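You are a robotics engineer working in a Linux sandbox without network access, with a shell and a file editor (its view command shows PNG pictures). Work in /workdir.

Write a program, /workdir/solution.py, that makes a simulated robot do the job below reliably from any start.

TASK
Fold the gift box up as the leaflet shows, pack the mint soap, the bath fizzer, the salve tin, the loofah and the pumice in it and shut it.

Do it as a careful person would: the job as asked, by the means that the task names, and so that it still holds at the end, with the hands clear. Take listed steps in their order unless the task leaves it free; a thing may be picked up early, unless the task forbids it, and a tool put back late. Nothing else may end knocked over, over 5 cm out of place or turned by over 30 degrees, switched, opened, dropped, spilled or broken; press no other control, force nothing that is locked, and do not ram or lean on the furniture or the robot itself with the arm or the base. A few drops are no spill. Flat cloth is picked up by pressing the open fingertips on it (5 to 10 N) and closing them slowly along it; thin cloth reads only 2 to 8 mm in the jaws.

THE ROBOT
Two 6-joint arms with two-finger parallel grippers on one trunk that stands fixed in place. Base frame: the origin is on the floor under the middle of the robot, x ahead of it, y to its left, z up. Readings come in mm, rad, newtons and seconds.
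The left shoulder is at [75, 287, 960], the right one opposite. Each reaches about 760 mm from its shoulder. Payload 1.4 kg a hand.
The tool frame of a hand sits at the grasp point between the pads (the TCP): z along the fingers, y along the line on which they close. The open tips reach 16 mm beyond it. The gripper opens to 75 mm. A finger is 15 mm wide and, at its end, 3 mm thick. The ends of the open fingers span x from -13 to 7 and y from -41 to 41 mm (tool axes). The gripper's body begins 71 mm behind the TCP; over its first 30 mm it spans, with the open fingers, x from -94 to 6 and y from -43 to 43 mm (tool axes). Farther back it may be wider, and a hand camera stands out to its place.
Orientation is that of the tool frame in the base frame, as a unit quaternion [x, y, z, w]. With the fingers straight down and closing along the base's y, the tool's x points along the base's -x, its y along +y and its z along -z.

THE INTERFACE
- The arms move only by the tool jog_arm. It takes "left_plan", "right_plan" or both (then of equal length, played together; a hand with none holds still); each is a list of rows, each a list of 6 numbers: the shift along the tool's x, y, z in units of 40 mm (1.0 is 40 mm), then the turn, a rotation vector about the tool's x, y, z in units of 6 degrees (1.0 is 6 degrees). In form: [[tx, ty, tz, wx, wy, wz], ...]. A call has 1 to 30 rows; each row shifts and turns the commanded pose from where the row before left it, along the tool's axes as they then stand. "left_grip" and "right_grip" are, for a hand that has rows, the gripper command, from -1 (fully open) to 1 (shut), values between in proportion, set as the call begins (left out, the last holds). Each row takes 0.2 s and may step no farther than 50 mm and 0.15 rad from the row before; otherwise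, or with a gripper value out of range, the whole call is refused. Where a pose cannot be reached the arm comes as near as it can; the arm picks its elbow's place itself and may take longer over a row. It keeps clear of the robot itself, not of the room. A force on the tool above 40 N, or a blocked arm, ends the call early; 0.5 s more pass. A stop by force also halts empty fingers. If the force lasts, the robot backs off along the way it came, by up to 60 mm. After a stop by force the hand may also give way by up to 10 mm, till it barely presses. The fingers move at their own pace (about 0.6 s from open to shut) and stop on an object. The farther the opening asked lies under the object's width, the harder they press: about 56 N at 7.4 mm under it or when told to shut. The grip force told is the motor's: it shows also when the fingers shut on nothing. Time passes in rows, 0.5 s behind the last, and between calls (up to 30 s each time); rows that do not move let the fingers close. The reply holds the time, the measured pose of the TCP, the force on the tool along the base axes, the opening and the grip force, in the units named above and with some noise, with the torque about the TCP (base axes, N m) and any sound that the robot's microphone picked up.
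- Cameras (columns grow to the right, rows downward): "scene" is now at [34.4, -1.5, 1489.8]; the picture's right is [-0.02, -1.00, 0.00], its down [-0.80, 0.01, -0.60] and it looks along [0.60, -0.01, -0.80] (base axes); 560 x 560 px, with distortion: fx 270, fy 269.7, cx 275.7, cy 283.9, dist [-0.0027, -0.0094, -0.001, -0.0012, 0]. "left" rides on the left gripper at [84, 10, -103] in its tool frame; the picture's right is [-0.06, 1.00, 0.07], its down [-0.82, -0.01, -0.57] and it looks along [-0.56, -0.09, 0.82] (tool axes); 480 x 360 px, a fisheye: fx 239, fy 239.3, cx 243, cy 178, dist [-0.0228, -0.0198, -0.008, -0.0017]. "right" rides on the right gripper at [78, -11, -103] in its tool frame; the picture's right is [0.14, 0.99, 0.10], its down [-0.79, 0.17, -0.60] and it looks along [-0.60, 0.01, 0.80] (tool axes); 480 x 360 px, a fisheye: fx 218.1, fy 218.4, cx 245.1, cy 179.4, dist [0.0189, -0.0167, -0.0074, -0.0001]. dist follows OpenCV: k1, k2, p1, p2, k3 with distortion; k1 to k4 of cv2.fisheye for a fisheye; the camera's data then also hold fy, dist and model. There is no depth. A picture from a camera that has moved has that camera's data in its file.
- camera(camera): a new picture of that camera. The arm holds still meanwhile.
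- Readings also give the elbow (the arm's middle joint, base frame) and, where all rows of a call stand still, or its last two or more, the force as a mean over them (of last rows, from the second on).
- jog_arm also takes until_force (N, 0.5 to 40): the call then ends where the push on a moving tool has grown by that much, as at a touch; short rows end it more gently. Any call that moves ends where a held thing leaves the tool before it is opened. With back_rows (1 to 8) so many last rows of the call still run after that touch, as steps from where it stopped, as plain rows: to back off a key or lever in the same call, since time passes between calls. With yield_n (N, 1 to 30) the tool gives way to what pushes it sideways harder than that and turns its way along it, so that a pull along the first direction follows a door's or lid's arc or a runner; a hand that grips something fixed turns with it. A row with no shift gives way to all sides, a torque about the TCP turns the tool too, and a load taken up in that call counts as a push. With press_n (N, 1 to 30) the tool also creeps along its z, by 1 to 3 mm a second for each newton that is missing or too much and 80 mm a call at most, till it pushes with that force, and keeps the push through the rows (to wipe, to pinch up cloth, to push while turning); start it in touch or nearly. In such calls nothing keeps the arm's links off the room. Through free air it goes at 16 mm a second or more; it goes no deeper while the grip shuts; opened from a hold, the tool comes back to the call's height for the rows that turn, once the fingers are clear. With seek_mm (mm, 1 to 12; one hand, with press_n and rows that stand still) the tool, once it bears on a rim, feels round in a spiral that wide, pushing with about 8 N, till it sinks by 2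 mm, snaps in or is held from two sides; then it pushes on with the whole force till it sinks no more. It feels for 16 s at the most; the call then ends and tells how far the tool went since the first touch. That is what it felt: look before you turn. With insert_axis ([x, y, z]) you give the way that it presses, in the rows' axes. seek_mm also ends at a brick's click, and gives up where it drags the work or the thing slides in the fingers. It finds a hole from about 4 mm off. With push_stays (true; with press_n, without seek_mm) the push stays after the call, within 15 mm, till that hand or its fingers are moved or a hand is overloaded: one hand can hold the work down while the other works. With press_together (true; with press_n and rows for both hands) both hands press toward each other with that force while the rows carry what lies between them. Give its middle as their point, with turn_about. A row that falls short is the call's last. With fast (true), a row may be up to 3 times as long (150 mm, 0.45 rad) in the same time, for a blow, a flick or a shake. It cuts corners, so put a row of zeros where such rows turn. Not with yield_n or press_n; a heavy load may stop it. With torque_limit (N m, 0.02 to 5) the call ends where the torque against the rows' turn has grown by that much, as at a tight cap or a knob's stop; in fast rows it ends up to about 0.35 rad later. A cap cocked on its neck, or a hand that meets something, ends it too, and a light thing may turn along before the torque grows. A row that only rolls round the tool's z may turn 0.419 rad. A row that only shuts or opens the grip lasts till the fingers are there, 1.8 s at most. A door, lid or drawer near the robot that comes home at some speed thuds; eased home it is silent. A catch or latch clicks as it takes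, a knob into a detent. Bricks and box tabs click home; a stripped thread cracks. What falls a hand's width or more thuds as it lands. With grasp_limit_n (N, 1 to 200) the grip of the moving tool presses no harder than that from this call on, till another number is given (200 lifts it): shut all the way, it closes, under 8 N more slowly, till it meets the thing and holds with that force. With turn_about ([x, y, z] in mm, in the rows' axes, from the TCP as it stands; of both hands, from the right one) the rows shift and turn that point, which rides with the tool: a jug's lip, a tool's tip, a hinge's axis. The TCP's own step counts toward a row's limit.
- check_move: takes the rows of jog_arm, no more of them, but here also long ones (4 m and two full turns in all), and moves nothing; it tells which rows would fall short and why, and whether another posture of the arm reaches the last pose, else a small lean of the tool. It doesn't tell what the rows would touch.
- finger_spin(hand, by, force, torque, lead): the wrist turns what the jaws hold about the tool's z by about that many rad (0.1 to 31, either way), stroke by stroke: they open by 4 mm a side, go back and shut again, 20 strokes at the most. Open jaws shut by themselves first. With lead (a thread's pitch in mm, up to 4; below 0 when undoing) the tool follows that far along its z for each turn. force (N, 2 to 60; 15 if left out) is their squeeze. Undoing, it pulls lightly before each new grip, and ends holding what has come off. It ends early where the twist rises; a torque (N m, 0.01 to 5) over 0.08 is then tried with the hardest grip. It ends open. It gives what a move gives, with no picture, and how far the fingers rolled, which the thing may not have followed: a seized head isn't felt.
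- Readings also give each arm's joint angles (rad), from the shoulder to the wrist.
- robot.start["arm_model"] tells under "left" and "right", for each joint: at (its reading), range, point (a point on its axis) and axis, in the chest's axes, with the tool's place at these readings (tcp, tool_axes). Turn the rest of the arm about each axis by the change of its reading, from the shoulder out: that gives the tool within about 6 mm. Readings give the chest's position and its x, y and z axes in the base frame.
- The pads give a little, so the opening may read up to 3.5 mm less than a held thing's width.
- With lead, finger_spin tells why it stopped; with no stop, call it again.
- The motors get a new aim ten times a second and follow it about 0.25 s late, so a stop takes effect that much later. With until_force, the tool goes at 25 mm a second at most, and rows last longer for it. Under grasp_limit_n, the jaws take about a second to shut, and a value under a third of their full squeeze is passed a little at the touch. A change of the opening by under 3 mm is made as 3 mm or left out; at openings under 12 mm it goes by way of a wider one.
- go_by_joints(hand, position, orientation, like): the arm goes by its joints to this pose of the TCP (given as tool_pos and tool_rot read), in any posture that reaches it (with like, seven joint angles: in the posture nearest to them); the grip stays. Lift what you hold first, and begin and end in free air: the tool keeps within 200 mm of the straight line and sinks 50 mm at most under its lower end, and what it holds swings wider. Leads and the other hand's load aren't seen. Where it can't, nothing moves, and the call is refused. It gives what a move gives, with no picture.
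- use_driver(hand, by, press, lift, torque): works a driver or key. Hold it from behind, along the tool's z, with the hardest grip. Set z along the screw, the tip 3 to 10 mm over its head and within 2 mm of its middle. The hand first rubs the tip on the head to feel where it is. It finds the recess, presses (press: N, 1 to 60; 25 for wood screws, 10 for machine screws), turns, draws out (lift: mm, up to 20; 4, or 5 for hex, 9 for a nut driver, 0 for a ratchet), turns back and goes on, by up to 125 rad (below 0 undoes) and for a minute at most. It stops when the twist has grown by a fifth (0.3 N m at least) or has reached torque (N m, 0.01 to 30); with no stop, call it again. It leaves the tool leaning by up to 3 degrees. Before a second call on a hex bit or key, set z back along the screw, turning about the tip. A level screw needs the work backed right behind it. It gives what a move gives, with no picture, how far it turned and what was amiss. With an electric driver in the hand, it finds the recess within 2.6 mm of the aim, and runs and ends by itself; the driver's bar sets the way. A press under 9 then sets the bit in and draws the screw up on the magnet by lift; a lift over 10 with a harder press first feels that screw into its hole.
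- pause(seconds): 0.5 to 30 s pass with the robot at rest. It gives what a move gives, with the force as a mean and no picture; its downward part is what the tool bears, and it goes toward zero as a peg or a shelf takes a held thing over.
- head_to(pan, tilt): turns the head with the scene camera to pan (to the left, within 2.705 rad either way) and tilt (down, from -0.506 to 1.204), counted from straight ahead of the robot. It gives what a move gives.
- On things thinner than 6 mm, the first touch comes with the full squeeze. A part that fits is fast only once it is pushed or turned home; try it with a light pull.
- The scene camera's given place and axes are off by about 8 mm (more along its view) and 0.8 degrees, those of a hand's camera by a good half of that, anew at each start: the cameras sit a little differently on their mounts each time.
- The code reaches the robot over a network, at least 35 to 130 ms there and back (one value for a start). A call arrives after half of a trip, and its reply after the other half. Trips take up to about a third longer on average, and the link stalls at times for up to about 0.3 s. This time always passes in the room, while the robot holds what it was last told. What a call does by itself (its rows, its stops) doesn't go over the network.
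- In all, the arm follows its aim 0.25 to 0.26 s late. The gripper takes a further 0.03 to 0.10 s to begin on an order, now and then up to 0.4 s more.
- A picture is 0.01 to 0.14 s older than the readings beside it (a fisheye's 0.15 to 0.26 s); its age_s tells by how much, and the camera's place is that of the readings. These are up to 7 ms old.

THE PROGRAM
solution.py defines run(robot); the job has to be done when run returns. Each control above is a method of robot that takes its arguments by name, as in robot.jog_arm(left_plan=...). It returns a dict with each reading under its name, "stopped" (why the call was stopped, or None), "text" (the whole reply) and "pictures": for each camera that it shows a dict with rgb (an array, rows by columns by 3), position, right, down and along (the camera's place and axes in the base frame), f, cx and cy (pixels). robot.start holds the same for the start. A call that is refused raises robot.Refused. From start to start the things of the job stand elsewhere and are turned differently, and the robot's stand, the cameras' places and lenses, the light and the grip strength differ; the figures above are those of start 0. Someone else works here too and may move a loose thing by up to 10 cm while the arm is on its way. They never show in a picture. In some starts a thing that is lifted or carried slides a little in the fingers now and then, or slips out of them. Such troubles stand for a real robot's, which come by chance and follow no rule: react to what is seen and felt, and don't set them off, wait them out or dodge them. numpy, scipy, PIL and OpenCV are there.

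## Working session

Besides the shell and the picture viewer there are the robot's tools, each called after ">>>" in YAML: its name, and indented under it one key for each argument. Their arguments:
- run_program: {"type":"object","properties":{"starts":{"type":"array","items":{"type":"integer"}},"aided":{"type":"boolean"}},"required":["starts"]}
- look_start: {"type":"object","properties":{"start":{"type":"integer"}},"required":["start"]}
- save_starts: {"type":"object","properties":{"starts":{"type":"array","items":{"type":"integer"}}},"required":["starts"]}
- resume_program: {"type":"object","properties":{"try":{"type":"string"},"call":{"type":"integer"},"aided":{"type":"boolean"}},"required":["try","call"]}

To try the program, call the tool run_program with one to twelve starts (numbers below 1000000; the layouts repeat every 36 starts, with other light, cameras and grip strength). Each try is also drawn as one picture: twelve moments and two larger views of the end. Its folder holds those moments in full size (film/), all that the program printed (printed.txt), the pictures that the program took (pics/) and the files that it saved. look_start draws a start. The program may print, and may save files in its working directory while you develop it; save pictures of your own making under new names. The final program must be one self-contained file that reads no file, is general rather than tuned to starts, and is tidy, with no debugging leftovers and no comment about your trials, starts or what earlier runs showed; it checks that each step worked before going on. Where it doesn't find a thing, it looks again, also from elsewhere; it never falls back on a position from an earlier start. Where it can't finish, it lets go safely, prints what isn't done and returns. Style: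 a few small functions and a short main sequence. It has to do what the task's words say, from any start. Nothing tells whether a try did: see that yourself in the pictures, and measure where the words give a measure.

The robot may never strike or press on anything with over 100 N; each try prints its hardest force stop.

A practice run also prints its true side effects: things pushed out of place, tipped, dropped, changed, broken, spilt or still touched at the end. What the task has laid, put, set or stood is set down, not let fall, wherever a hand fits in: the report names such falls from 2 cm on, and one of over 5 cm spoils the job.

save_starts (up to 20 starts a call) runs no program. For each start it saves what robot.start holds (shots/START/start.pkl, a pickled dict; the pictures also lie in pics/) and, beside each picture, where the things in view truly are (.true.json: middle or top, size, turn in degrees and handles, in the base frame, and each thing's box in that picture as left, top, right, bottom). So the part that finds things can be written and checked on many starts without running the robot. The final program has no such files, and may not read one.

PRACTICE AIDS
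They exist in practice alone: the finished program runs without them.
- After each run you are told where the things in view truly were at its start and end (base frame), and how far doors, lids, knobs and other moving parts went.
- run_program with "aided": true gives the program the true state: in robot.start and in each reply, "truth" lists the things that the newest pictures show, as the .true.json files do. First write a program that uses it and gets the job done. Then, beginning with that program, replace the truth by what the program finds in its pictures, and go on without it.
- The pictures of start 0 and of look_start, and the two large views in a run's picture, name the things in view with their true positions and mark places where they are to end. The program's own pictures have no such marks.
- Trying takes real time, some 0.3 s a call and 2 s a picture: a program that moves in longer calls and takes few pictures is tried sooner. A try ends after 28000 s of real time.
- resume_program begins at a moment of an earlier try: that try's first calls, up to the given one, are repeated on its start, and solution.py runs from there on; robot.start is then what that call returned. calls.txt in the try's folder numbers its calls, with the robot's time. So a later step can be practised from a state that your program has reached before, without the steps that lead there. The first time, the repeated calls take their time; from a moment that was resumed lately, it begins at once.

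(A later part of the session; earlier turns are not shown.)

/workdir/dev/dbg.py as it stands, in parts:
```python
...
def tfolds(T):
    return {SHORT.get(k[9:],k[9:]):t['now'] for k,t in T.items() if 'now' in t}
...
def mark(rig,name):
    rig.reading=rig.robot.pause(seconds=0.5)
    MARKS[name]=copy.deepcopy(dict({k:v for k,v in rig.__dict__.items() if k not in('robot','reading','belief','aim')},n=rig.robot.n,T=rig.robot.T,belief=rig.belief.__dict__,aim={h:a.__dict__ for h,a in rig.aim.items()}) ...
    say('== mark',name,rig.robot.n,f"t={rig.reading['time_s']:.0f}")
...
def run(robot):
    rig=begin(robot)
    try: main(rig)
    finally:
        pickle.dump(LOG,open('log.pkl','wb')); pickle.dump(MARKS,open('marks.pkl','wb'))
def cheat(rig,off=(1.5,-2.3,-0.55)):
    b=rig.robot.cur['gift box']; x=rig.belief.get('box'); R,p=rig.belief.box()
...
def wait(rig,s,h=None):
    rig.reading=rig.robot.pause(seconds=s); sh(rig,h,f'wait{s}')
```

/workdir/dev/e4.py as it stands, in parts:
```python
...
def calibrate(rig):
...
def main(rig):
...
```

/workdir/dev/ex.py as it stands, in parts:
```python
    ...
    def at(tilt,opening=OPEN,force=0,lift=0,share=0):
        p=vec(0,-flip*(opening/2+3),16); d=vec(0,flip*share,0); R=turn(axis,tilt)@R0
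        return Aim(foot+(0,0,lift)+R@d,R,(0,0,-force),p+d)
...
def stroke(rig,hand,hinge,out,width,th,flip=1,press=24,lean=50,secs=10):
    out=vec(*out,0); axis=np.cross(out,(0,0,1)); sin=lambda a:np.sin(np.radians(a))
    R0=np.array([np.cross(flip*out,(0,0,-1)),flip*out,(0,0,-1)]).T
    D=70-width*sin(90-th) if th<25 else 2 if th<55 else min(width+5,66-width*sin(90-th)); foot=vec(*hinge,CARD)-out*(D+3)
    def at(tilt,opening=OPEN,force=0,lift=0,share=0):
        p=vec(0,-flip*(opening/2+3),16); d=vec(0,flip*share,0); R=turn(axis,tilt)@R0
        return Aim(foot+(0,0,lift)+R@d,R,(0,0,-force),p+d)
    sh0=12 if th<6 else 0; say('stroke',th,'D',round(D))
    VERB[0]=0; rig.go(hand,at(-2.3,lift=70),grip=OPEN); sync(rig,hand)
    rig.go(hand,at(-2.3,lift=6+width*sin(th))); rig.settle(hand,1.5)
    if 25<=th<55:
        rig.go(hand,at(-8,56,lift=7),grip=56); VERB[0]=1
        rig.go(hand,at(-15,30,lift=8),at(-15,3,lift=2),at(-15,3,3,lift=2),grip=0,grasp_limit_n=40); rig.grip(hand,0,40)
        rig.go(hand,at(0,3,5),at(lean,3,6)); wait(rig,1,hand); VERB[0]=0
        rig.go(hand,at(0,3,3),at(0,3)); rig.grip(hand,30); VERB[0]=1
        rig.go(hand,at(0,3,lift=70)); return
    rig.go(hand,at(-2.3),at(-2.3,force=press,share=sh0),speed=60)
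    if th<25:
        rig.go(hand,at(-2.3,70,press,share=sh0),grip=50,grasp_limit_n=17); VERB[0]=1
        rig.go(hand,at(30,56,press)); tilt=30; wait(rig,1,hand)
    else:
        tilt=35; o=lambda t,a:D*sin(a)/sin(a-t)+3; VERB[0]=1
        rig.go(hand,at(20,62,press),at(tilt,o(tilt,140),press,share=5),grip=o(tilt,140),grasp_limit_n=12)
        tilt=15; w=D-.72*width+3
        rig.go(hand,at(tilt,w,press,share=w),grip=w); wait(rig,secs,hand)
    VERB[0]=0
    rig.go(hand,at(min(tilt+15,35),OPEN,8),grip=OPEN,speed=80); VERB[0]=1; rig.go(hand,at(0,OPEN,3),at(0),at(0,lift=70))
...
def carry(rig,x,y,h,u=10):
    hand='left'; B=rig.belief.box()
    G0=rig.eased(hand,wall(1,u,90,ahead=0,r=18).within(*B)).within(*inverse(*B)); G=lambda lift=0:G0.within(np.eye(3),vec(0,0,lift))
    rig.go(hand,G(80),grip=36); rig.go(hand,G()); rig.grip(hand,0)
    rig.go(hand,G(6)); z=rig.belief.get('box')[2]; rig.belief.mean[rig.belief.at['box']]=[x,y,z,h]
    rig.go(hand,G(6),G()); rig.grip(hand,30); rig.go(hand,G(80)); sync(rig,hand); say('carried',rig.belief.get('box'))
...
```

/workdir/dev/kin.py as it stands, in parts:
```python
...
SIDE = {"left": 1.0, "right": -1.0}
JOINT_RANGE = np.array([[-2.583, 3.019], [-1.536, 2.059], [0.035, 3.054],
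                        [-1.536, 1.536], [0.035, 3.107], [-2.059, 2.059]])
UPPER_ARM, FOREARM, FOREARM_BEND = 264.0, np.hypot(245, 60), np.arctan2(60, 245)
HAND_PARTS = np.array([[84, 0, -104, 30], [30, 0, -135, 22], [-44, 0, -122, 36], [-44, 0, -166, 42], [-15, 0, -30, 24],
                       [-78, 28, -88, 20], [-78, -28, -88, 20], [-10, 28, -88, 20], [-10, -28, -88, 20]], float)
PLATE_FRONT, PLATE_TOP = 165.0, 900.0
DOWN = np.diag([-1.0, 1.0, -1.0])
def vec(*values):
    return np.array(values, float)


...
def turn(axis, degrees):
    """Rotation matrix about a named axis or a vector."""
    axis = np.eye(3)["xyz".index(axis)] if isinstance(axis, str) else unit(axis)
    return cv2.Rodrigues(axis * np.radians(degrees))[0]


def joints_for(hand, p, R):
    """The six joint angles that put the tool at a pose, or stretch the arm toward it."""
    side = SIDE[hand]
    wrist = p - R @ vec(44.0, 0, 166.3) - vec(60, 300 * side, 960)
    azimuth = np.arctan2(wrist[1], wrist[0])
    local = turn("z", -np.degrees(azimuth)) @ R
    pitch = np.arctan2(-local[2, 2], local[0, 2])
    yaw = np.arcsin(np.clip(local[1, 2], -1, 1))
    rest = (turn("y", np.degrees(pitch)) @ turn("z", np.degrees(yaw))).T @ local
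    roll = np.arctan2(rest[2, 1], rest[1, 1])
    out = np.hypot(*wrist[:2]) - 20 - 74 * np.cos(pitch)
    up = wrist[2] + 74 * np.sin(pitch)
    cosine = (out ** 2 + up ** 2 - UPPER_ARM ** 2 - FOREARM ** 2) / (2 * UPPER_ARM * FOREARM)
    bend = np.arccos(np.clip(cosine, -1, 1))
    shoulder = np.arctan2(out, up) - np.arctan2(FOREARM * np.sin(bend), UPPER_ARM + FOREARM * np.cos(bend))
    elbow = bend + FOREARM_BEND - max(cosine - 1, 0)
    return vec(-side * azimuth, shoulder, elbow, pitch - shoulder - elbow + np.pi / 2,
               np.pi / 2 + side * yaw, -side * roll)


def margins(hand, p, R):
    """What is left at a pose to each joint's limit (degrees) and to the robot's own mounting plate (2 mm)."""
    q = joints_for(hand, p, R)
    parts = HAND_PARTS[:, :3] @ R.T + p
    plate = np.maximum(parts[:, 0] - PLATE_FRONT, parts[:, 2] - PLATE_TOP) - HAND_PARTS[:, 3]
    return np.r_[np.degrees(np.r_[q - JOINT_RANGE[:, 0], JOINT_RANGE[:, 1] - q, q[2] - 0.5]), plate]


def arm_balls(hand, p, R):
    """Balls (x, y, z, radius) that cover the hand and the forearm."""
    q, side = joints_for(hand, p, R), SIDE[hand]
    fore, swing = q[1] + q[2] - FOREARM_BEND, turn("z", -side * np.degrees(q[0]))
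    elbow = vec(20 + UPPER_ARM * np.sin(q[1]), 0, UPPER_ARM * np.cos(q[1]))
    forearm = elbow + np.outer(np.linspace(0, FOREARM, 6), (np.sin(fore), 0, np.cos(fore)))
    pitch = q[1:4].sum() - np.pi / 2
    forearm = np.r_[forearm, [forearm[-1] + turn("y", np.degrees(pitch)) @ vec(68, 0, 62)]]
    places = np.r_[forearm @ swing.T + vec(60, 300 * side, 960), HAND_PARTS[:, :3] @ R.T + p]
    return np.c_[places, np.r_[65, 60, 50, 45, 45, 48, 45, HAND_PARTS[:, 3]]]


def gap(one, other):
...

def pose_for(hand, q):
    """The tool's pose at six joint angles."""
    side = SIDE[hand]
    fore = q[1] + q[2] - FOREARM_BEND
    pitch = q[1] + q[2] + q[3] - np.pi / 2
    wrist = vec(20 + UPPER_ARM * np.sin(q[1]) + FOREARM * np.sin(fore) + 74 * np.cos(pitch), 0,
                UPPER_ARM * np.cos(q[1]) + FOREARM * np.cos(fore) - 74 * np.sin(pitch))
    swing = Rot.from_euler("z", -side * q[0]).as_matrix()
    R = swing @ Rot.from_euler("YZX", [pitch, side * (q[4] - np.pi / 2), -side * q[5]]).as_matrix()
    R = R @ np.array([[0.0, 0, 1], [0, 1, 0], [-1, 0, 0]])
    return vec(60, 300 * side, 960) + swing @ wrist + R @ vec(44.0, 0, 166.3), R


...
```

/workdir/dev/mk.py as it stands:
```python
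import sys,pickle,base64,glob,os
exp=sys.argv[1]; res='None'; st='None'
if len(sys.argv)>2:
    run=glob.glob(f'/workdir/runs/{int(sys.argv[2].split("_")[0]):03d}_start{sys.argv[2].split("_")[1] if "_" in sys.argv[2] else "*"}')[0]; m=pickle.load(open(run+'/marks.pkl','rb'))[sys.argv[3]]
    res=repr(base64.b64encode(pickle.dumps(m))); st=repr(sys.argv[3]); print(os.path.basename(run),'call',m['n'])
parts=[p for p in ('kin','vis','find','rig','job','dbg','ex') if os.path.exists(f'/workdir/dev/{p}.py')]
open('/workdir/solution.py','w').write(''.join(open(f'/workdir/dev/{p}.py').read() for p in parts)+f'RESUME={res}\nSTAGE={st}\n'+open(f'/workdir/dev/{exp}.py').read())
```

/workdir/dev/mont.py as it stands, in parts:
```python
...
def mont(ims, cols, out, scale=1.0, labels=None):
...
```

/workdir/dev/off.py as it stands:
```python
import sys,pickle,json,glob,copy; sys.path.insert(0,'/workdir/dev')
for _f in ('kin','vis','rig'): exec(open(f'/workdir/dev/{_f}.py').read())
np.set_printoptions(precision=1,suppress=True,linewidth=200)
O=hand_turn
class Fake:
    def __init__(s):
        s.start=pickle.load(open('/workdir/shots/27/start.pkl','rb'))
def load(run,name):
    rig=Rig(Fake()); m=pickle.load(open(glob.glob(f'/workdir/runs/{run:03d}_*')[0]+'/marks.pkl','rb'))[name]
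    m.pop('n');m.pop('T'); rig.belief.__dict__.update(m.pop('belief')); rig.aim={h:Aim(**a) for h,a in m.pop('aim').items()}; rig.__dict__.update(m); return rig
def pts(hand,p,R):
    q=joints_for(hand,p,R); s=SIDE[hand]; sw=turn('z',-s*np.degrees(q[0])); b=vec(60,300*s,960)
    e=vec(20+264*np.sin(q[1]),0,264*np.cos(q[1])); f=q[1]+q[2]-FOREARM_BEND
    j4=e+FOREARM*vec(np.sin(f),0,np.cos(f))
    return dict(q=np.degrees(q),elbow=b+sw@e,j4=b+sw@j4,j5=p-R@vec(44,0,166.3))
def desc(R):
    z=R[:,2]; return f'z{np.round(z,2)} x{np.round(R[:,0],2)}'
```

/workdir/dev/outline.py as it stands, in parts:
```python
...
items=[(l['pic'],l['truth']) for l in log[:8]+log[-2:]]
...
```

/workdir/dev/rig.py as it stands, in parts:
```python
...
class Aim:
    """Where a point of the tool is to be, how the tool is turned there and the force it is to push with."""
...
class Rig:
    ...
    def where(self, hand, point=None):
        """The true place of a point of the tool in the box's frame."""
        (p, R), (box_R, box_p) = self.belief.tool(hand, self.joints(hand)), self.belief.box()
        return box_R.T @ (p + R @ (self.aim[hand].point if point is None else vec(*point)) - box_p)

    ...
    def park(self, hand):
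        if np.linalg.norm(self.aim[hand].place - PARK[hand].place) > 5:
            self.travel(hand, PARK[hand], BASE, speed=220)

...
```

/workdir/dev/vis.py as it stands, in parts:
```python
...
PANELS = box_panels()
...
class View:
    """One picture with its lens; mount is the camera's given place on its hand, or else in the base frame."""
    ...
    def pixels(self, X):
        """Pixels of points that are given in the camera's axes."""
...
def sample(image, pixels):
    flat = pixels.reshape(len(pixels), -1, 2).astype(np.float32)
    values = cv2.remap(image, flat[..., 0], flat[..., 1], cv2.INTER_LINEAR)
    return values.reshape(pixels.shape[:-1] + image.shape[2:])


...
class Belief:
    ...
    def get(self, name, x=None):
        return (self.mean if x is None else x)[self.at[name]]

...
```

View /tmp/a.png

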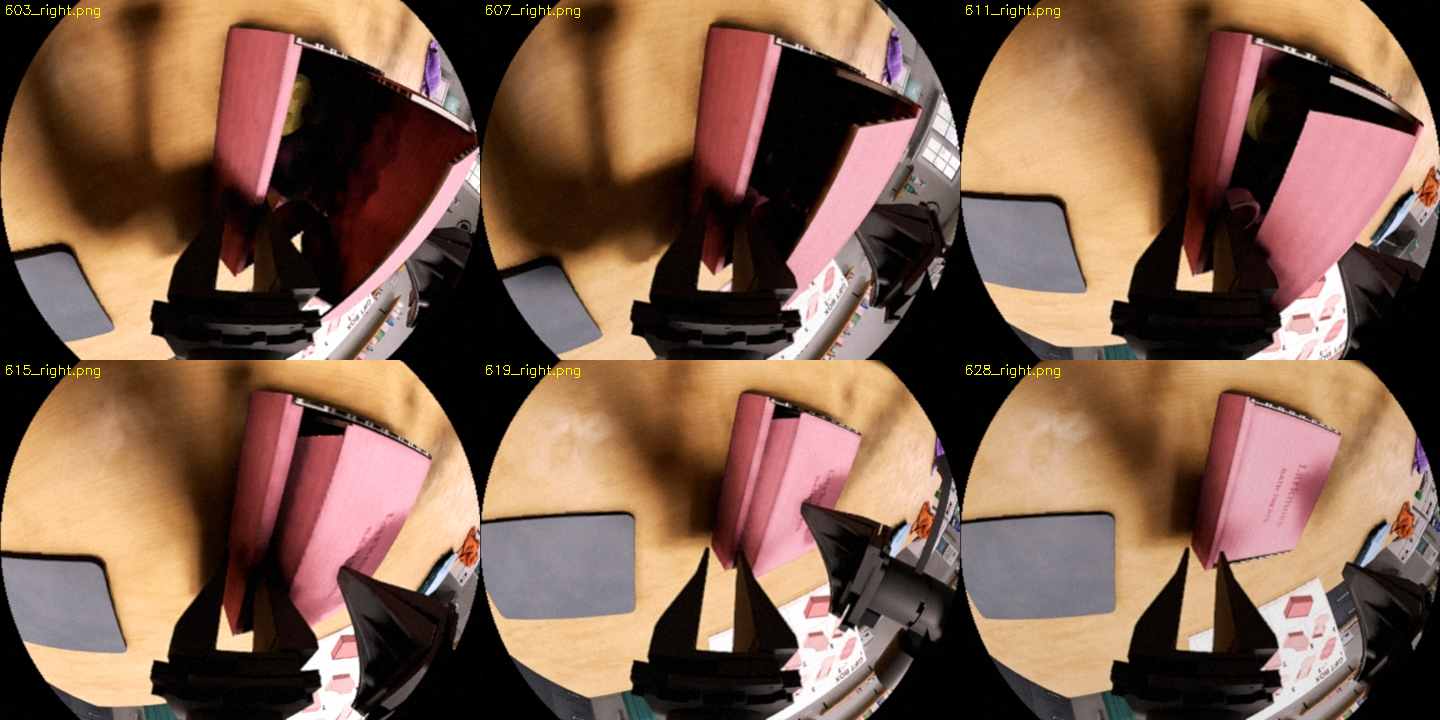

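```bash
cd /workdir && cat dev/e4.py dev/mont.py && cat > dev/tops.py <<'E'
exec(open('/workdir/dev/off.py').read())
from mont import mont
ims=[]
for s in range(36):
    st=pickle.load(open(f'/workdir/shots/{s}/start.pkl','rb')); v=View('scene',st['pictures']['scene'])
    X,Y=np.meshgrid(np.arange(900,130,-3.5),np.arange(700,-450,-3.5),indexing='ij')
    P=np.stack([X,Y,0*X+740],-1); im=sample(v.rgb,v.pixels((P-v.mount[1])@v.mount[0]))[...,::-1].astype(np.uint8).copy()
    for box,c in (((390,165,0),(0,255,0)),):
        for _,_,_,o in PANELS.values():
            p=np.array([(*a,0) for a in o])@turn('z',box[2]).T+vec(box[0],box[1],0)
        o=np.array([(-182,-98),(-132,-146),(246,-132),(309,-75),(309,75),(246,132),(-132,146),(-182,98)])+box[:2]
        cv2.polylines(im,[np.c_[(700-o[:,1])/3.5,(900-o[:,0])/3.5].astype(np.int32)],True,c,1)
    ims.append(im)
mont(ims,6,'/tmp/a.png',1,[str(s) for s in range(36)])
E
python3 dev/tops.py
```

```text
O=hand_turn
PARK={'left':Aim((250,560,940),DOWN),'right':Aim((280,-480,940),DOWN)}
def calibrate(rig):
    VERB[0]=0
    b=rig.robot.T['gift box']; rig.belief.reset('box',[*b['centre'][:2],741,b['yaw']+90],[10,10,8,2])
    rig.move({h:[PARK[h]] for h in SIDE},frame=BASE)
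    rig.robot.head_to(pan=0.2,tilt=1.1); rig.look('scene')
    for h,s in SIDE.items():
        for (u,v,w),yaw,fw,sd in [((-10,0,130),-20,0,0),((0,40,70),-80,10,0),((0,70,60),0,5,-30)]:
            rig.go(h,Aim((u,s*v,w),O(s*yaw,fw,s*sd))); rig.look(h)
        rig.go(h,Aim((0,s*200,120),O(0,5,-20*s)))
    for k in rig.belief.at:
        if k not in FOLDS and 'play' not in k: say(k,rig.belief.get(k),np.sqrt(np.diag(rig.belief.cov))[rig.belief.at[k]])
    VERB[0]=1
def main(rig):
    calibrate(rig)
    RR=O(10,10,35)
    rig.go('right',Aim((0,-20,25),RR),grip=0); rig.go('right',Aim((0,-20,3),RR),Aim((0,-20,2),RR,(0,0,-12)),speed=50)
    mark(rig,'held')
    RL=O(0,0,-20); pt=(0,37.5,16)
    A=lambda u,v,w,F=(0,0,0):Aim((u,v,w),RL,F,pt)
    for u in (0,0,-100,-100):
        rig.go('left',A(u,156,15)); 
        if u==0: rig.look('left')
        rig.go('left',A(u,156,0),A(u,156,0,(0,0,-4)),speed=30)
        rig.go('left',A(u,145,0,(0,-5,-3)),speed=30)
        rig.go('left',A(u,145,3,(0,-5,1)))
        rig.go('left',A(u,145,6,(0,-5,1)))
        rig.go('left',A(u,145,10,(0,-5,1)))
        rig.go('left',A(u,170,20))
import sys, cv2, numpy as np
def mont(ims, cols, out, scale=1.0, labels=None):
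    ims=[cv2.imread(i) if isinstance(i,str) else i for i in ims]
    if scale!=1: ims=[cv2.resize(i,None,fx=scale,fy=scale,interpolation=cv2.INTER_CUBIC if scale>1 else cv2.INTER_AREA) for i in ims]
    h=max(i.shape[0] for i in ims); w=max(i.shape[1] for i in ims)
    rows=(len(ims)+cols-1)//cols
    M=np.zeros((rows*h,cols*w,3),np.uint8)
    for k,i in enumerate(ims):
        y,x=(k//cols)*h,(k%cols)*w
        M[y:y+i.shape[0],x:x+i.shape[1]]=i
        if labels: cv2.putText(M,str(labels[k]),(x+4,y+14),0,0.45,(0,255,255),1)
    cv2.imwrite(out,M)
if __name__=='__main__':
    import os
    mont(sys.argv[4:],int(sys.argv[2]),sys.argv[1],float(sys.argv[3]),[os.path.basename(s) for s in sys.argv[4:]])
```

View /tmp/a.png

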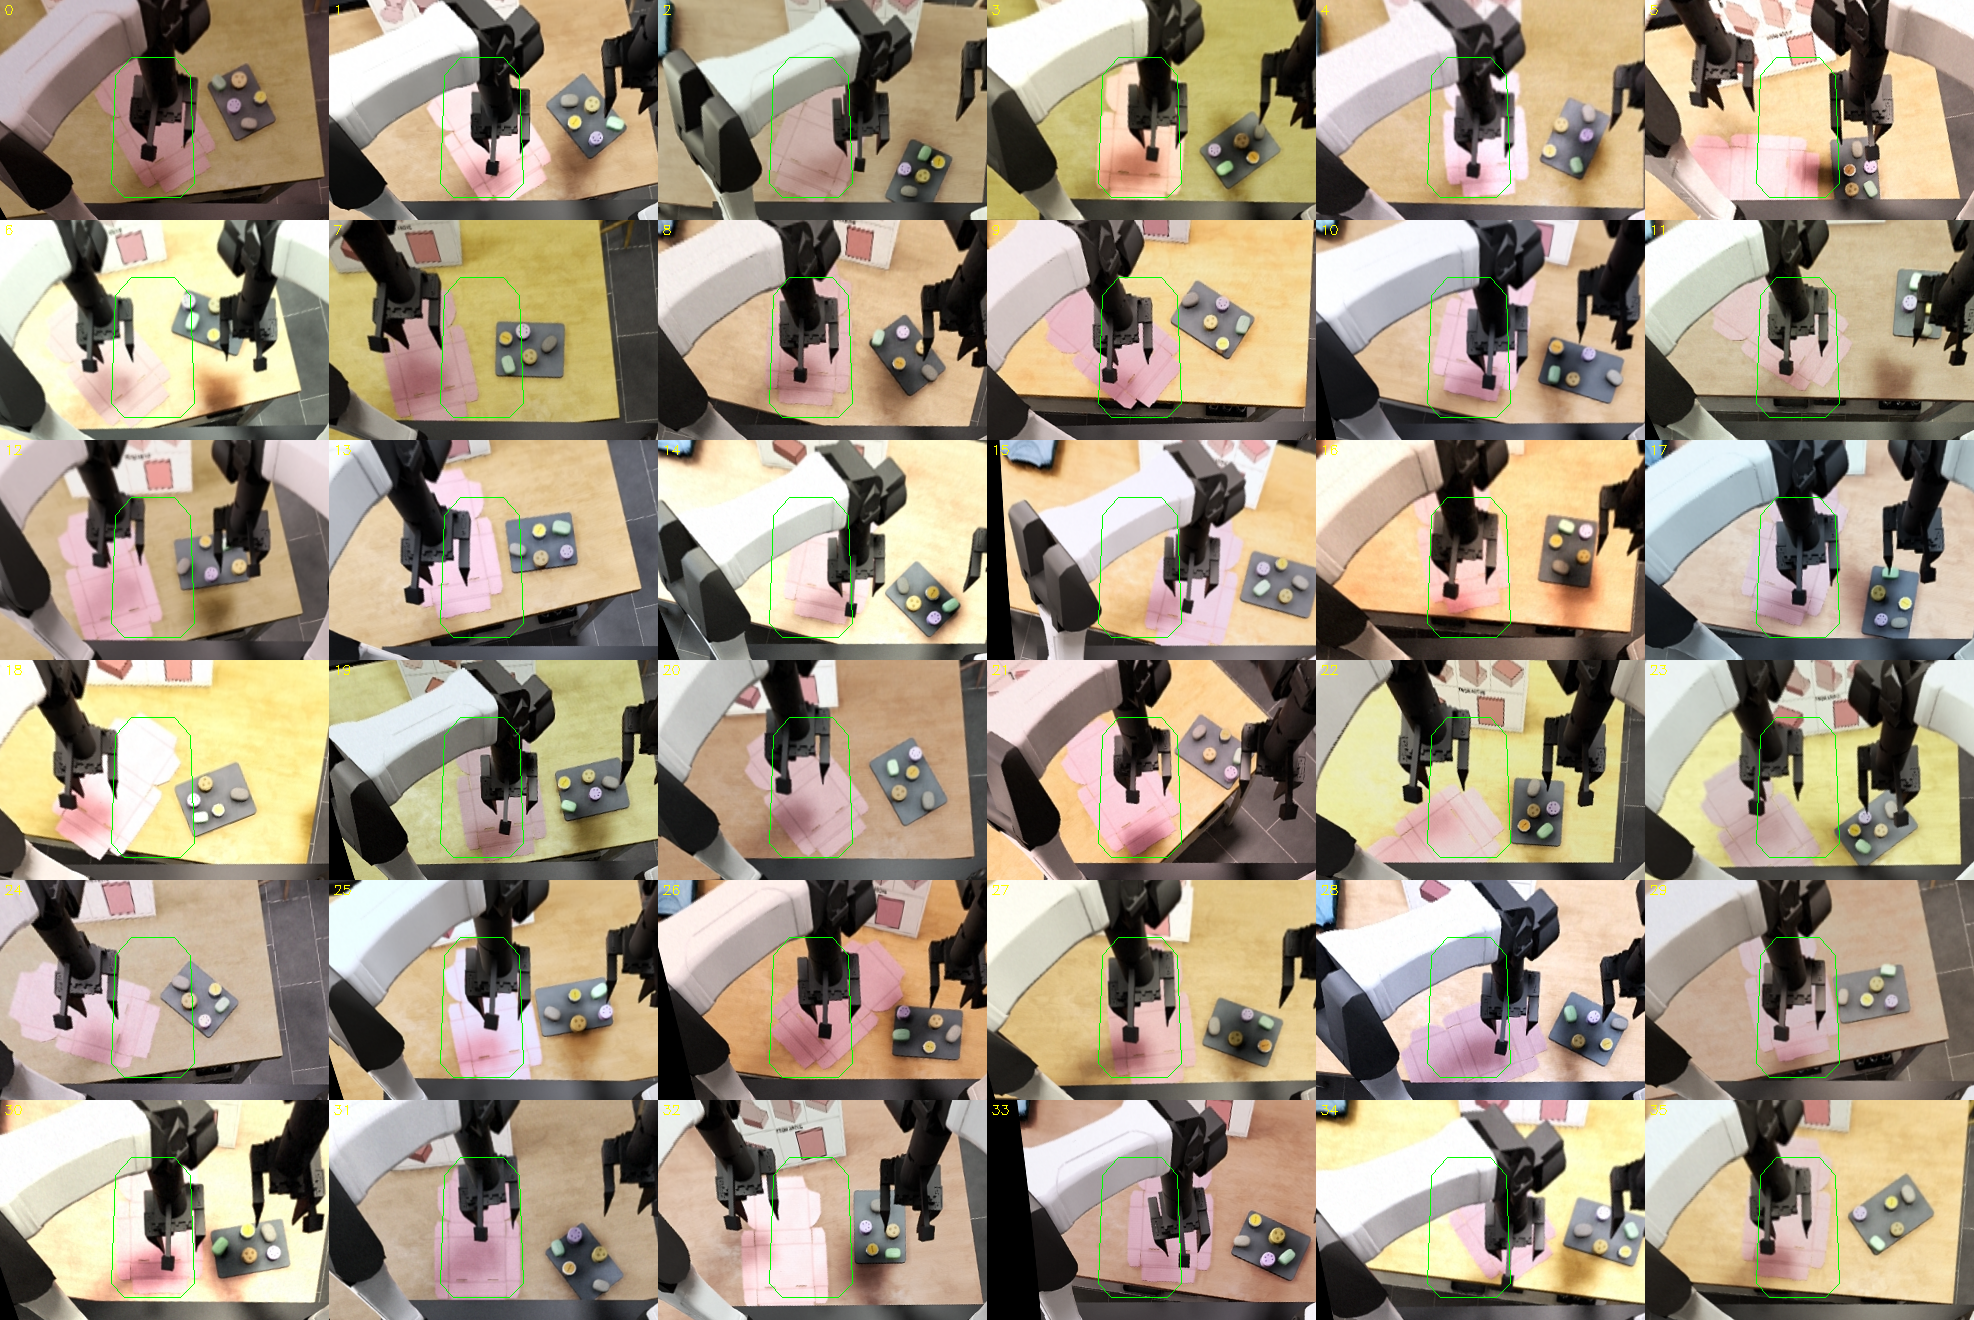

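```bash
cd /workdir && python3 - <<'E'
s=open('dev/ex.py').read()
s=s.replace("at(0,3,5),at(lean,3,6)); wait(rig,1,hand)","at(0,3,5),at(lean,3,6)); [wait(rig,min(secs,30),hand) for _ in range(max(1,secs//30))]")
open('dev/ex.py','w').write(s)
s=open('dev/dbg.py').read()
s=s.replace("    finally:\n","    finally:\n        robot.head_to(pan=2.0,tilt=-0.4)\n")
open('dev/dbg.py','w').write(s)
s=open('dev/e4.py').read()
s=s[:s.index('def main')]+'''def main(rig):
    calibrate(rig); h='left'; rig.park('right'); DES[0]=80
    for n,s,secs in (('left side',1,30),('right side',-1,60)):
        for k in range(5):
            th=tfolds(rig.robot.T).get(n,0)
            if th>55: break
            stroke(rig,h,(0,96.5*s),(0,s),49.5,th,s,secs=secs,lean=53)
        wait(rig,20,h)
        if s>0: carry(rig,380,230,0)
    mark(rig,'sides')
'''
open('dev/e18.py','w').write(s)
E
python3 dev/mk.py e18
```

```text
(no output)
```

>>> run_program:
  starts: [27]
  aided: true

```text
start 27: the program ran to its end; ended at 251 s after 149 calls; force stops 0; side effects: none; picture: runs/075_start27/film.png
truly, at the start (base frame, mm): gift box middle [368.0, 120.0, 733.0], turned -84.0 degrees; mint soap middle [384.0, -274.0, 752.0], turned 57.0 degrees; gift box inside top [370.0, 121.0, 735.0], turned -84.0 degrees; bath fizzer middle [412.0, -210.0, 752.0], turned -143.0 degrees; salve tin middle [305.0, -267.0, 752.0], turned -82.0 degrees; loofah middle [333.0, -169.0, 753.0]; pumice middle [378.0, -97.0, 753.0], turned 0.0 degrees; gift box front wall middle [267.0, 110.0, 733.0], turned to -0.0 degrees (shut 90.0, open 0.0); gift box wall top middle [240.0, 107.0, 733.0], turned to -0.0 degrees (shut 90.0, open 0.0); gift box inner wall middle [212.0, 104.0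, 733.0], turned to -0.0 degrees (shut 90.0, open 0.0); treats board middle [362.0, -198.0, 736.0], turned 159.0 degrees; gift box right front ear middle [279.0, -11.0, 733.0], turned to -0.0 degrees (shut 90.0, open 0.0); gift box right side middle [381.0, 0.0, 733.0], turned to 0.0 degrees (shut 90.0, open 0.0); gift box left front ear middle [253.0, 230.0, 733.0], turned to -0.0 degrees (shut 90.0, open 0.0); gift box left side middle [355.0, 241.0, 733.0], turned to 0.0 degrees (shut 90.0, open 0.0); gift box back wall middle [469.0, 131.0, 733.0], turned to -0.0 degrees (shut 90.0, open 0.0)
truly, at the end (base frame, mm): gift box middle [391.0, 258.0, 733.0], turned -99.0 degrees; mint soap middle [384.0, -274.0, 752.0], turned 57.0 degrees; gift box inside top [393.0, 258.0, 735.0], turned -99.0 degrees; bath fizzer middle [412.0, -210.0, 752.0], turned -143.0 degrees; salve tin middle [305.0, -267.0, 752.0], turned -81.0 degrees; loofah middle [333.0, -169.0, 753.0]; pumice middle [378.0, -97.0, 753.0], turned 0.0 degrees; gift box right side middle [371.0, 139.0, 738.0], turned to 11.9 degrees (shut 90.0, open 0.0); gift box right back ear middle [471.0, 123.0, 739.0], turned to 0.6 degrees (shut 90.0, open 0.0); gift box right front ear middle [270.0, 156.0, 738.0], turned to 0.1 degrees (shut 90.0, open 0.0); gift box back wall middle [491.0, 241.0, 733.0], turned to 0.0 degrees (shut 90.0, open 0.0); gift box right lid wing middle [571.0, 116.0, 733.0], turned to 0.1 degrees (shut 90.0, open 0.0); gift box front wall middle [291.0, 274.0, 733.0], turned to 0.0 degrees (shut 90.0, open 0.0); gift box wall top middle [264.0, 279.0, 733.0], turned to -0.0 degrees (shut 90.0, open 0.0); gift box lid middle [586.0, 226.0, 733.0], turned to -0.0 degrees (shut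 90.0, open 0.0); gift box inner wall middle [237.0, 283.0, 733.0], turned to -0.0 degrees (shut 90.0, open 0.0)
truly, parts that move: gift box front wall turns from 90 (shut) to 0 (open) degrees: -0 at the start, -0 to 0.3 on the way, 0 at the end; gift box wall top turns from 90 (shut) to 0 (open) degrees: -0 at the start, -0 to -0 on the way, -0 at the end; gift box inner wall turns from 90 (shut) to 0 (open) degrees: -0 at the start, -0 to -0 on the way, -0 at the end; gift box right front ear turns from 90 (shut) to 0 (open) degrees: -0 at the start, -0 to 0.1 on the way, 0.1 at the end; gift box right side turns from 90 (shut) to 0 (open) degrees: 0 at the start, 0 to 38.5 on the way, 11.9 at the end; gift box left front ear turns from 90 (shut) to 0 (open) degrees: -0 at the start, -9.4 to -0 on the way, -0.9 at the end; gift box left side turns from 90 (shut) to 0 (open) degrees: 0 at the start, 0 to 140.6 on the way, 83.3 at the end; gift box back wall turns from 90 (shut) to 0 (open) degrees: -0 at the start, -0.1 to 0.1 on the way, 0 at the end
```

```bash
cd /workdir && dev/L
```

```text
4 see scene #0 0.96 0.0s [363.8 124.1 735. 6.9] err [4 -5 -3] -0.9 
7 see left #1 0.98 0.0s [365.4 120.7 732.2 6.7] err [3 -1 -1] -0.7 
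10 see left #2 0.96 0.0s [364.9 119.9 732.8 6.7] err [3 0 -1] -0.7 
13 see left #3 0.97 0.1s [365.1 121.4 732.6 6.5] err [3 -2 -1] -0.5 
17 see right #4 0.93 0.1s [366. 122.3 732.7 6.6] err [2 -3 -1] -0.6 
20 see right #5 0.96 0.0s [366.1 122.6 732.2 6.6] err [2 -3 -1] -0.6 
23 see right #6 1.00 0.0s [366. 122.5 732.2 6.6] err [2 -3 -1] -0.6 
box [366. 122.5 732.2 6.6] [3.7 4. 2.7 0.5]
scene mount [1.2 -2. -6.7 -0.4 0.2 0.6] [4.1 3.8 3.4 0.2 0.3 0.5]
left joints [-1.1 -0.6 0.6 0.6 -1.5 0.2] [0.6 0.6 0.7 0.6 0.3 0.7]
left foot [0.2 1.8 0.1] [4.2 4. 1.9]
left mount [0.1 1.2 3.3 -0.5 0.3 0.1] [0.8 0.6 0.9 0.2 0.3 0.2]
right joints [-0. 0.1 0.3 -0.3 0.8 0.9] [0.5 0.6 0.7 0.5 0.3 0.6]
right foot [-1.7 -1.3 0.1] [4.4 4. 1.9]
right mount [-0.4 -5.6 -10.3 0.1 -0.3 0.] [0.8 0.6 0.9 0.2 0.3 0.2]
25 r [-155 -589 208] [-154 -588 207] F [-3 3 -2] w75 L [0 0] DESYNCr27 | [2 -3 -1] -0.6 
stroke 0.0 D 20
33 l [0 73 3] [1 70 2] F [1 1 22] w52 L [0 29] | [2 -1 -1] -0.6 ls=11
34 wait1 l [0 73 3] [1 69 0] F [-1 0 21] w49 L [0 29] | 
36 l [0 73 73] [-1 75 70] F [4 -1 -2] w75 L [0 1] | 
stroke 10.8 D 21
45 l [0 72 3] [0 74 3] F [3 -1 22] w58 L [0 30] | [2 -5 -1] -0.6 ls=54
46 wait1 l [0 72 3] [1 76 1] F [0 1 20] w50 L [0 31] | [3 -12 -1] 0.4 ls=48
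48 l [0 72 73] [-1 74 70] F [-1 0 -2] w75 L [0 1] | ls=26
stroke 25.7 D 2
55 l [0 92 5] [1 100 16] F [3 4 10] w17 L [0 -14] | [2 -20 -1] 0.4 ls=40
57 l [0 92 3] [2 80 15] F [0 -5 9] w3 L [1 51] | [1 0 -1] -0.6 lbe=-4.1 lfe=-4.1 ls=140
58 wait30 l [0 92 3] [2 80 15] F [1 -1 9] w2 L [1 51] | lbe=-9.6 lfe=-9.4 ls=141
 !! 60 left hand out of reach, approached as far as the arm can row 1 (row 1: the arm can't take that pose from this posture; short by 0.0 mm and 0.052 rad)
61 l [0 92 73] [-1 91 70] F [-1 0 -2] w30 L [0 4] | [-1 7 -1] -0.6 lbe=-0.9 lfe=-0.9 ls=84
62 wait20 l [0 92 73] [0 92 70] F [-1 0 -1] w30 L [0 4] | 
63 l [10 97 100] [10 92 97] F [0 0 -1] w36 L [0 3] | 
64 l [10 97 20] [11 110 36] F [-1 0 3] w36 L [0 6] | [1 -4 -1] 0.4 ls=52
66 l [10 97 26] [10 99 24] F [-1 1 0] w2 L [0 3] | [-3 1 -1] -1.6 ls=94
67 l [10 96 20] [14 95 27] F [-1 0 1] w2 L [0 3] | [1 -5 1] -1.0 tilt1 ls=92
69 l [10 96 100] [11 92 102] F [4 1 -2] w30 L [-1 3] | [1 -5 -1] -1.0 ls=84
carried [379.5 227.3 732.2 -0.4]
stroke 0.0 D 20
83 l [0 -73 3] [0 -81 2] F [1 -4 24] w56 L [0 -29] | [2 -4 -1] -0.6 rs=38
84 wait1 l [0 -73 3] [1 -84 6] F [1 -1 1] w54 L [0 -30] | [2 -3 -1] -0.6 rs=16
86 l [0 -73 73] [20 -99 121] F [1 0 -1] w75 L [2 -9] | [2 -2 -1] -1.6 
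stroke 15.8 D 22
98 l [0 -71 3] [4 -88 5] F [2 -1 2] w50 L [0 -30] | [1 6 -1] -2.6 rs=12
99 wait1 l [0 -71 3] [4 -87 5] F [2 0 0] w51 L [0 -30] | 
101 l [0 -71 73] [21 -97 121] F [1 0 -1] w75 L [2 -9] | [3 8 -1] -3.6 
stroke 11.9 D 22
113 l [0 -72 3] [7 -86 4] F [0 -1 0] w50 L [1 -30] | [1 2 -1] -1.6 
114 wait1 l [0 -72 3] [7 -86 4] F [1 0 0] w50 L [1 -30] | 
116 l [0 -72 73] [21 -97 120] F [0 0 -1] w75 L [3 -9] | [2 4 -1] -1.6 
stroke 11.9 D 22
128 l [0 -72 3] [10 -84 5] F [-1 -2 1] w51 L [1 -30] | [2 4 -1] -2.6 
129 wait1 l [0 -72 3] [10 -84 5] F [-1 0 0] w51 L [1 -30] | 
131 l [0 -72 73] [21 -96 119] F [-1 0 -2] w75 L [3 -9] | [3 5 -1] -2.6 
stroke 11.9 D 22
143 l [0 -72 3] [16 -85 5] F [0 0 1] w51 L [2 -30] | [4 7 -1] -1.6 
144 wait1 l [0 -72 3] [16 -85 6] F [0 0 0] w51 L [2 -30] | 
146 l [0 -72 73] [22 -96 118] F [-1 0 -1] w75 L [3 -9] | [4 8 -1] -1.6 
147 wait20 l [0 -72 73] [22 -96 118] F [0 0 -2] w75 L [3 -9] | 
== mark sides 148 t=249
```

```bash
cd /workdir; sed -n '57,63p;80,87p' runs/075_start27/calls.txt | cut -c1-420; cat runs/075_start27/printed.txt | head
```

```text
57 77.4 s jog_arm
58 107.9 s pause
59 110.1 s jog_arm
60 111.4 s jog_arm
61 112.6 s jog_arm
62 133.1 s pause
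63 134.4 s jog_arm
80 150.1 s jog_arm
81 152.1 s jog_arm
82 153.3 s jog_arm
83 155.2 s jog_arm
84 157.2 s pause
85 158.6 s jog_arm
86 161.0 s jog_arm
87 161.7 s jog_arm
```

```bash
cd /workdir && cat > solution.py <<'E'
def run(robot):
    with open('log.txt','w') as f:
        for r in (robot.start,robot.pause(seconds=1),robot.jog_arm(left_plan=[[0]*6])):
            print(' | '.join(l for l in r['text'].split('\n') if not l.startswith(('right','chest','head','truth'))and len(l)<400),file=f)
E
```

```text
(no output)
```

>>> resume_program:
  try: "075_start27"
  call: 83

```text
start 27: the program ran to its end; ended at 158 s after 2 calls; force stops 0; side effects: the hand isn't clear of gb; picture: runs/076_start27/film.png
truly, at the start (base frame, mm): gift box middle [368.0, 120.0, 733.0], turned -84.0 degrees; mint soap middle [384.0, -274.0, 752.0], turned 57.0 degrees; gift box inside top [370.0, 121.0, 735.0], turned -84.0 degrees; bath fizzer middle [412.0, -210.0, 752.0], turned -143.0 degrees; salve tin middle [305.0, -267.0, 752.0], turned -82.0 degrees; loofah middle [333.0, -169.0, 753.0]; pumice middle [378.0, -97.0, 753.0], turned 0.0 degrees; gift box front wall middle [267.0, 110.0, 733.0], turned to -0.0 degrees (shut 90.0, open 0.0); gift box wall top middle [240.0, 107.0, 733.0], turned to -0.0 degrees (shut 90.0, open 0.0); gift box inner wall middle [212.0, 104.0, 733.0], turned to -0.0 degrees (shut 90.0, open 0.0); treats board middle [362.0, -198.0, 736.0], turned 159.0 degrees; gift box right front ear middle [279.0, -11.0, 733.0], turned to -0.0 degrees (shut 90.0, open 0.0); gift box right side middle [381.0, 0.0, 733.0], turned to 0.0 degrees (shut 90.0, open 0.0); gift box left front ear middle [253.0, 230.0, 733.0],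 turned to -0.0 degrees (shut 90.0, open 0.0); gift box left side middle [355.0, 241.0, 733.0], turned to 0.0 degrees (shut 90.0, open 0.0); gift box back wall middle [469.0, 131.0, 733.0], turned to -0.0 degrees (shut 90.0, open 0.0)
truly, at the end (base frame, mm): gift box middle [381.0, 224.0, 733.0], turned -91.0 degrees; mint soap middle [384.0, -274.0, 752.0], turned 57.0 degrees; gift box inside top [383.0, 224.0, 735.0], turned -91.0 degrees; bath fizzer middle [412.0, -210.0, 752.0], turned -143.0 degrees; salve tin middle [305.0, -267.0, 752.0], turned -81.0 degrees; loofah middle [333.0, -169.0, 753.0]; pumice middle [378.0, -97.0, 753.0], turned 0.0 degrees; gift box right side middle [378.0, 104.0, 740.0], turned to 15.8 degrees (shut 90.0, open 0.0); gift box right back ear middle [479.0, 101.0, 740.0], turned to 0.6 degrees (shut 90.0, open 0.0); gift box right front ear middle [276.0, 106.0, 740.0], turned to 0.1 degrees (shut 90.0, open 0.0); gift box back wall middle [482.0, 221.0, 733.0], turned to -0.0 degrees (shut 90.0, open 0.0); gift box front wall middle [280.0, 226.0, 733.0], turned to 0.2 degrees (shut 90.0, open 0.0); gift box wall top middle [252.0, 227.0, 734.0], turned to -0.0 degrees (shut 90.0, open 0.0); gift box inner wall middle [225.0, 228.0, 734.0], turned to -0.0 degrees (shut 90.0, open 0.0); gift box right lid wing middle [579.0, 108.0, 733.0], turned to 0.1 degrees (shut 90.0, open 0.0); gift box left side middle [384.0, 323.0, 758.0], turned to 83.5 degrees (shut 90.0, open 0.0)
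truly, parts that move: gift box front wall turns from 90 (shut) to 0 (open) degrees: -0 at the start, -0 to 0.3 on the way, 0.2 at the end; gift box wall top turns from 90 (shut) to 0 (open) degrees: -0 at the start, -0 to -0 on the way, -0 at the end; gift box inner wall turns from 90 (shut) to 0 (open) degrees: -0 at the start, -0 to -0 on the way, -0 at the end; gift box right front ear turns from 90 (shut) to 0 (open) degrees: -0 at the start, -0 to 0.1 on the way, 0.1 at the end; gift box right side turns from 90 (shut) to 0 (open) degrees: 0 at the start, 0 to 38.5 on the way, 15.8 at the end; gift box left front ear turns from 90 (shut) to 0 (open) degrees: -0 at the start, -9.4 to -0 on the way, -0.9 at the end; gift box left side turns from 90 (shut) to 0 (open) degrees: 0 at the start, 0 to 140.6 on the way, 83.5 at the end; gift box back wall turns from 90 (shut) to 0 (open) degrees: -0 at the start, -0.1 to 0.1 on the way, -0 at the end
```

```bash
cd /workdir && dev/L
```

```text
time_s: 155.2 | left_tool_pos: [379.7, 121.4, 758.9] | left_tool_rot: [0.021, 0.971, -0.238, 0.002] | left_ft_force: [1.7, -4.2, 24.3] | left_wrist_torque: [0.38, 0.09, 0.07] | left_gripper_width: 56.4 | left_grasp_force: 8.8 | left_joint angles: [0.278, 0.71, 0.0, 1.894, 0.401, 1.11, 0.265] | left_elbow: [245.0, 246.9, 1159.8] | left joints allow a turn about the tool's z of: [2.269, -1.92]
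time_s: 157.2 | left_tool_pos: [380.9, 118.5, 762.7] | left_tool_rot: [0.018, 0.969, -0.244, 0.001] | left_ft_force: [0.4, -1.3, -0.1] | left_mean force: [0.21, -0.28, 0.55] | left_wrist_torque: [-0.08, 0.05, 0.01] | left_gripper_width: 53.8 | left_grasp_force: 0.1 | left_joint angles: [0.278, 0.707, 0.0, 1.887, 0.408, 1.096, 0.274] | left_elbow: [244.0, 248.0, 1161.0]
time_s: 158.0 | left_tool_pos: [380.9, 118.5, 762.7] | left_tool_rot: [0.018, 0.969, -0.244, 0.001] | left_ft_force: [0.3, 0.4, 0.8] | left_mean force: [0.45, -0.35, 0.65] | left_wrist_torque: [-0.04, 0.06, 0.0] | left_gripper_width: 53.8 | left_grasp_force: 0.0 | left_joint angles: [0.278, 0.707, 0.0, 1.887, 0.408, 1.096, 0.274] | left_elbow: [244.0, 248.0, 1161.0] | left joints allow a turn about the tool's z of: [2.443, -1.745]
```

```bash
cd /workdir; mkdir -p dev/old && cp dev/kin.py dev/rig.py dev/vis.py dev/dbg.py dev/ex.py dev/old/ && mv dev/e[0-9]*.py dev/cal?.py dev/fit0.py dev/geo.py dev/lib0.py dev/outline.py dev/tips.py dev/vis_old.py dev/dv.py dev/old/ && rm dev/ex.py && python3 - <<'E'
s=open('dev/kin.py').read()
i=s.index('def joints_for'); j=s.index('def pose_for')
s=s[:i]+'''def joints_for(hand, p, R):
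    """The six joint angles that put the tool at a pose (or at each of many), or stretch the arm toward it."""
    side = SIDE[hand]
    x, y, z = np.moveaxis(p - R @ WRIST - SHOULDER[hand], -1, 0)
    azimuth = np.arctan2(y, x)
    c, s = np.cos(azimuth)[..., None], np.sin(azimuth)[..., None]
    ahead, aside = c * R[..., 0, :] + s * R[..., 1, :], c * R[..., 1, :] - s * R[..., 0, :]
    pitch = np.arctan2(-R[..., 2, 2], ahead[..., 2])
    yaw, roll = np.arcsin(np.clip(aside[..., 2], -1, 1)), np.arctan2(aside[..., 0], aside[..., 1])
    out, up = np.hypot(x, y) - 20 - 74 * np.cos(pitch), z + 74 * np.sin(pitch)
    cosine = (out ** 2 + up ** 2 - UPPER_ARM ** 2 - FOREARM ** 2) / (2 * UPPER_ARM * FOREARM)
    bend = np.arccos(np.clip(cosine, -1, 1))
    shoulder = np.arctan2(out, up) - np.arctan2(FOREARM * np.sin(bend), UPPER_ARM + FOREARM * np.cos(bend))
    elbow = bend + FOREARM_BEND - np.maximum(cosine - 1, 0)
    return np.stack([-side * azimuth, shoulder, elbow, pitch - shoulder - elbow + np.pi / 2,
                     np.pi / 2 + side * yaw, -side * roll], -1)


def hand_balls(p, R):
    return HAND_PARTS[:, :3] @ np.swapaxes(R, -1, -2) + p[..., None, :]


def margins(hand, p, R):
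    """What is left at a pose to each joint's limit (degrees) and to the robot's own mounting plate (mm)."""
    q, parts = joints_for(hand, p, R), hand_balls(p, R)
    plate = np.maximum(parts[..., 0] - PLATE_FRONT, parts[..., 2] - PLATE_TOP) - HAND_PARTS[:, 3]
    return np.concatenate([np.degrees(q - JOINT_RANGE[:, 0]), np.degrees(JOINT_RANGE[:, 1] - q),
                           np.degrees(q[..., 2:3] - 0.5), plate], -1)


def slack(hand, p, R):
    return margins(hand, p, R).min(-1)


def arm_balls(hand, p, R):
    """Balls (x, y, z, radius) that cover the hand and the forearm."""
    q = joints_for(hand, p, R)
    fore, swing = q[1] + q[2] - FOREARM_BEND, turn("z", -SIDE[hand] * np.degrees(q[0]))
    elbow = vec(20 + UPPER_ARM * np.sin(q[1]), 0, UPPER_ARM * np.cos(q[1]))
    forearm = elbow + np.outer(np.linspace(0, FOREARM, 6), (np.sin(fore), 0, np.cos(fore)))
    forearm = np.r_[forearm, [forearm[-1] + turn("y", np.degrees(q[1:4].sum()) - 90) @ vec(68, 0, 62)]]
    places = np.r_[forearm @ swing.T + SHOULDER[hand], hand_balls(p, R)]
    return np.c_[places, np.r_[65, 60, 50, 45, 45, 48, 45, HAND_PARTS[:, 3]]]


def gap(one, other):
    """The clearance between two sets of balls."""
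    return (np.linalg.norm(one[:, None, :3] - other[:, :3], axis=2) - one[:, None, 3] - other[:, 3]).min()


'''+s[j:]
s=s.replace("PLATE_FRONT, PLATE_TOP","SHOULDER = {hand: np.array([60, 300 * side, 960]) for hand, side in SIDE.items()}\nWRIST = np.array([44.0, 0, 166.3])\nSTIFFNESS = np.array([80, 80, 80, 10, 10, 10]) * 1000.0\nPLATE_FRONT, PLATE_TOP",1)
s=s.replace("return vec(60, 300 * side, 960) + swing @ wrist + R @ vec(44.0, 0, 166.3), R","return SHOULDER[hand] + swing @ wrist + R @ WRIST, R")
open('dev/kin.py','w').write(s)
E
cat > dev/feas.py <<'E'
import sys; sys.path.insert(0,'/workdir/dev')
for p in ('kin','vis','rig'): exec(open(f'/workdir/dev/{p}.py').read())
np.set_printoptions(precision=0,suppress=True,linewidth=200)
O=hand_turn
XS,YS=np.arange(220,521,10),np.arange(-60,441,10)
def grid(hand,aims,h):
    X,Y=np.meshgrid(XS,YS,indexing='ij'); P=np.stack([X,Y,0*X+740],-1); T=turn('z',h)
    return np.min([slack(hand,P+T@(a.place-a.R@a.point),np.broadcast_to(T@a.R,X.shape+(3,3))) for a in aims],0)
def sheet(rows,hs=(-40,-20,0,20,40,60,80,100),out='/tmp/a.png'):
    from mont import mont
    ims=[];lab=[]
    for name,f in rows.items():
        for h in hs:
            g=f(h); g=g if isinstance(g,list) else [g]; im=np.zeros(g[0].shape+(3,),np.uint8)
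            for c,a in zip((1,2,0),g): im[...,c]=np.where(a>8,120+np.clip(a-8,0,15)*9,0)
            im=cv2.resize(im[::-1,::-1],None,fx=4,fy=4,interpolation=cv2.INTER_NEAREST)
            for x in (300,400,500): im[(520-x)*4//10+2,::3]=160
            for y in (0,100,200,300,400): im[::3,(440-y)*4//10+2]=160
            im[0]=255; im[:,0]=255; ims.append(im); lab.append(f'{name} {h}')
    mont(ims,len(hs),out,1,lab)
E
cat > /tmp/f.py <<'E'
exec(open('/workdir/dev/feas.py').read())
q=vec(.3,.5,1.5,.6,1.2,.7)
for h in SIDE: print(np.abs(joints_for(h,*pose_for(h,q))-q).max()<1e-9)
def st(hinge,out,flip,lean):
    out=vec(*out,0); axis=np.cross(out,(0,0,1)); R0=np.array([np.cross(flip*out,(0,0,-1)),flip*out,(0,0,-1)]).T
    return [Aim(vec(*hinge,w)+out*d,turn(axis,t)@R0) for w,d,t in ((70,12,0),(3,12,-15),(3,0,lean))]
def both(f): return lambda h:[np.max([grid(hand,a,h) for a in f],0) for hand in SIDE]
def ear(s,e):
    A=[]
    for a in (-50,0,45,90,150):
        c,n=np.cos(np.radians(a)),np.sin(np.radians(a)); b=np.radians(max(a,0)); push=vec(-e*np.sin(b),-s*np.cos(b),0)
        A.append(Aim((e*(73+41*c),s*(100-41*n),80 if a<0 else 25),turn(np.cross(push,(0,0,1)),np.interp(a,(45,130),(22,5)))@O(0 if e>0 else 180)))
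    return A
rows={n:both([st(hg,o,f,l) for f in (1,-1)]) for n,hg,o,l in (('ls65',(0,96),(0,1),65),('rs65',(0,-96),(0,-1),65),('lw62',(205,91),(0,1),62),('rw62',(205,-91),(0,-1),62),('flap',(268,0),(1,0),35),('ls30',(0,96),(0,1),30),('rs30',(0,-96),(0,-1),30))}
rows.update({f'ear{s}{e}':both([ear(s,e)]) for e in (1,-1) for s in (1,-1)})
sheet(rows)
E
python3 /tmp/f.py
```

```text
True
True
```

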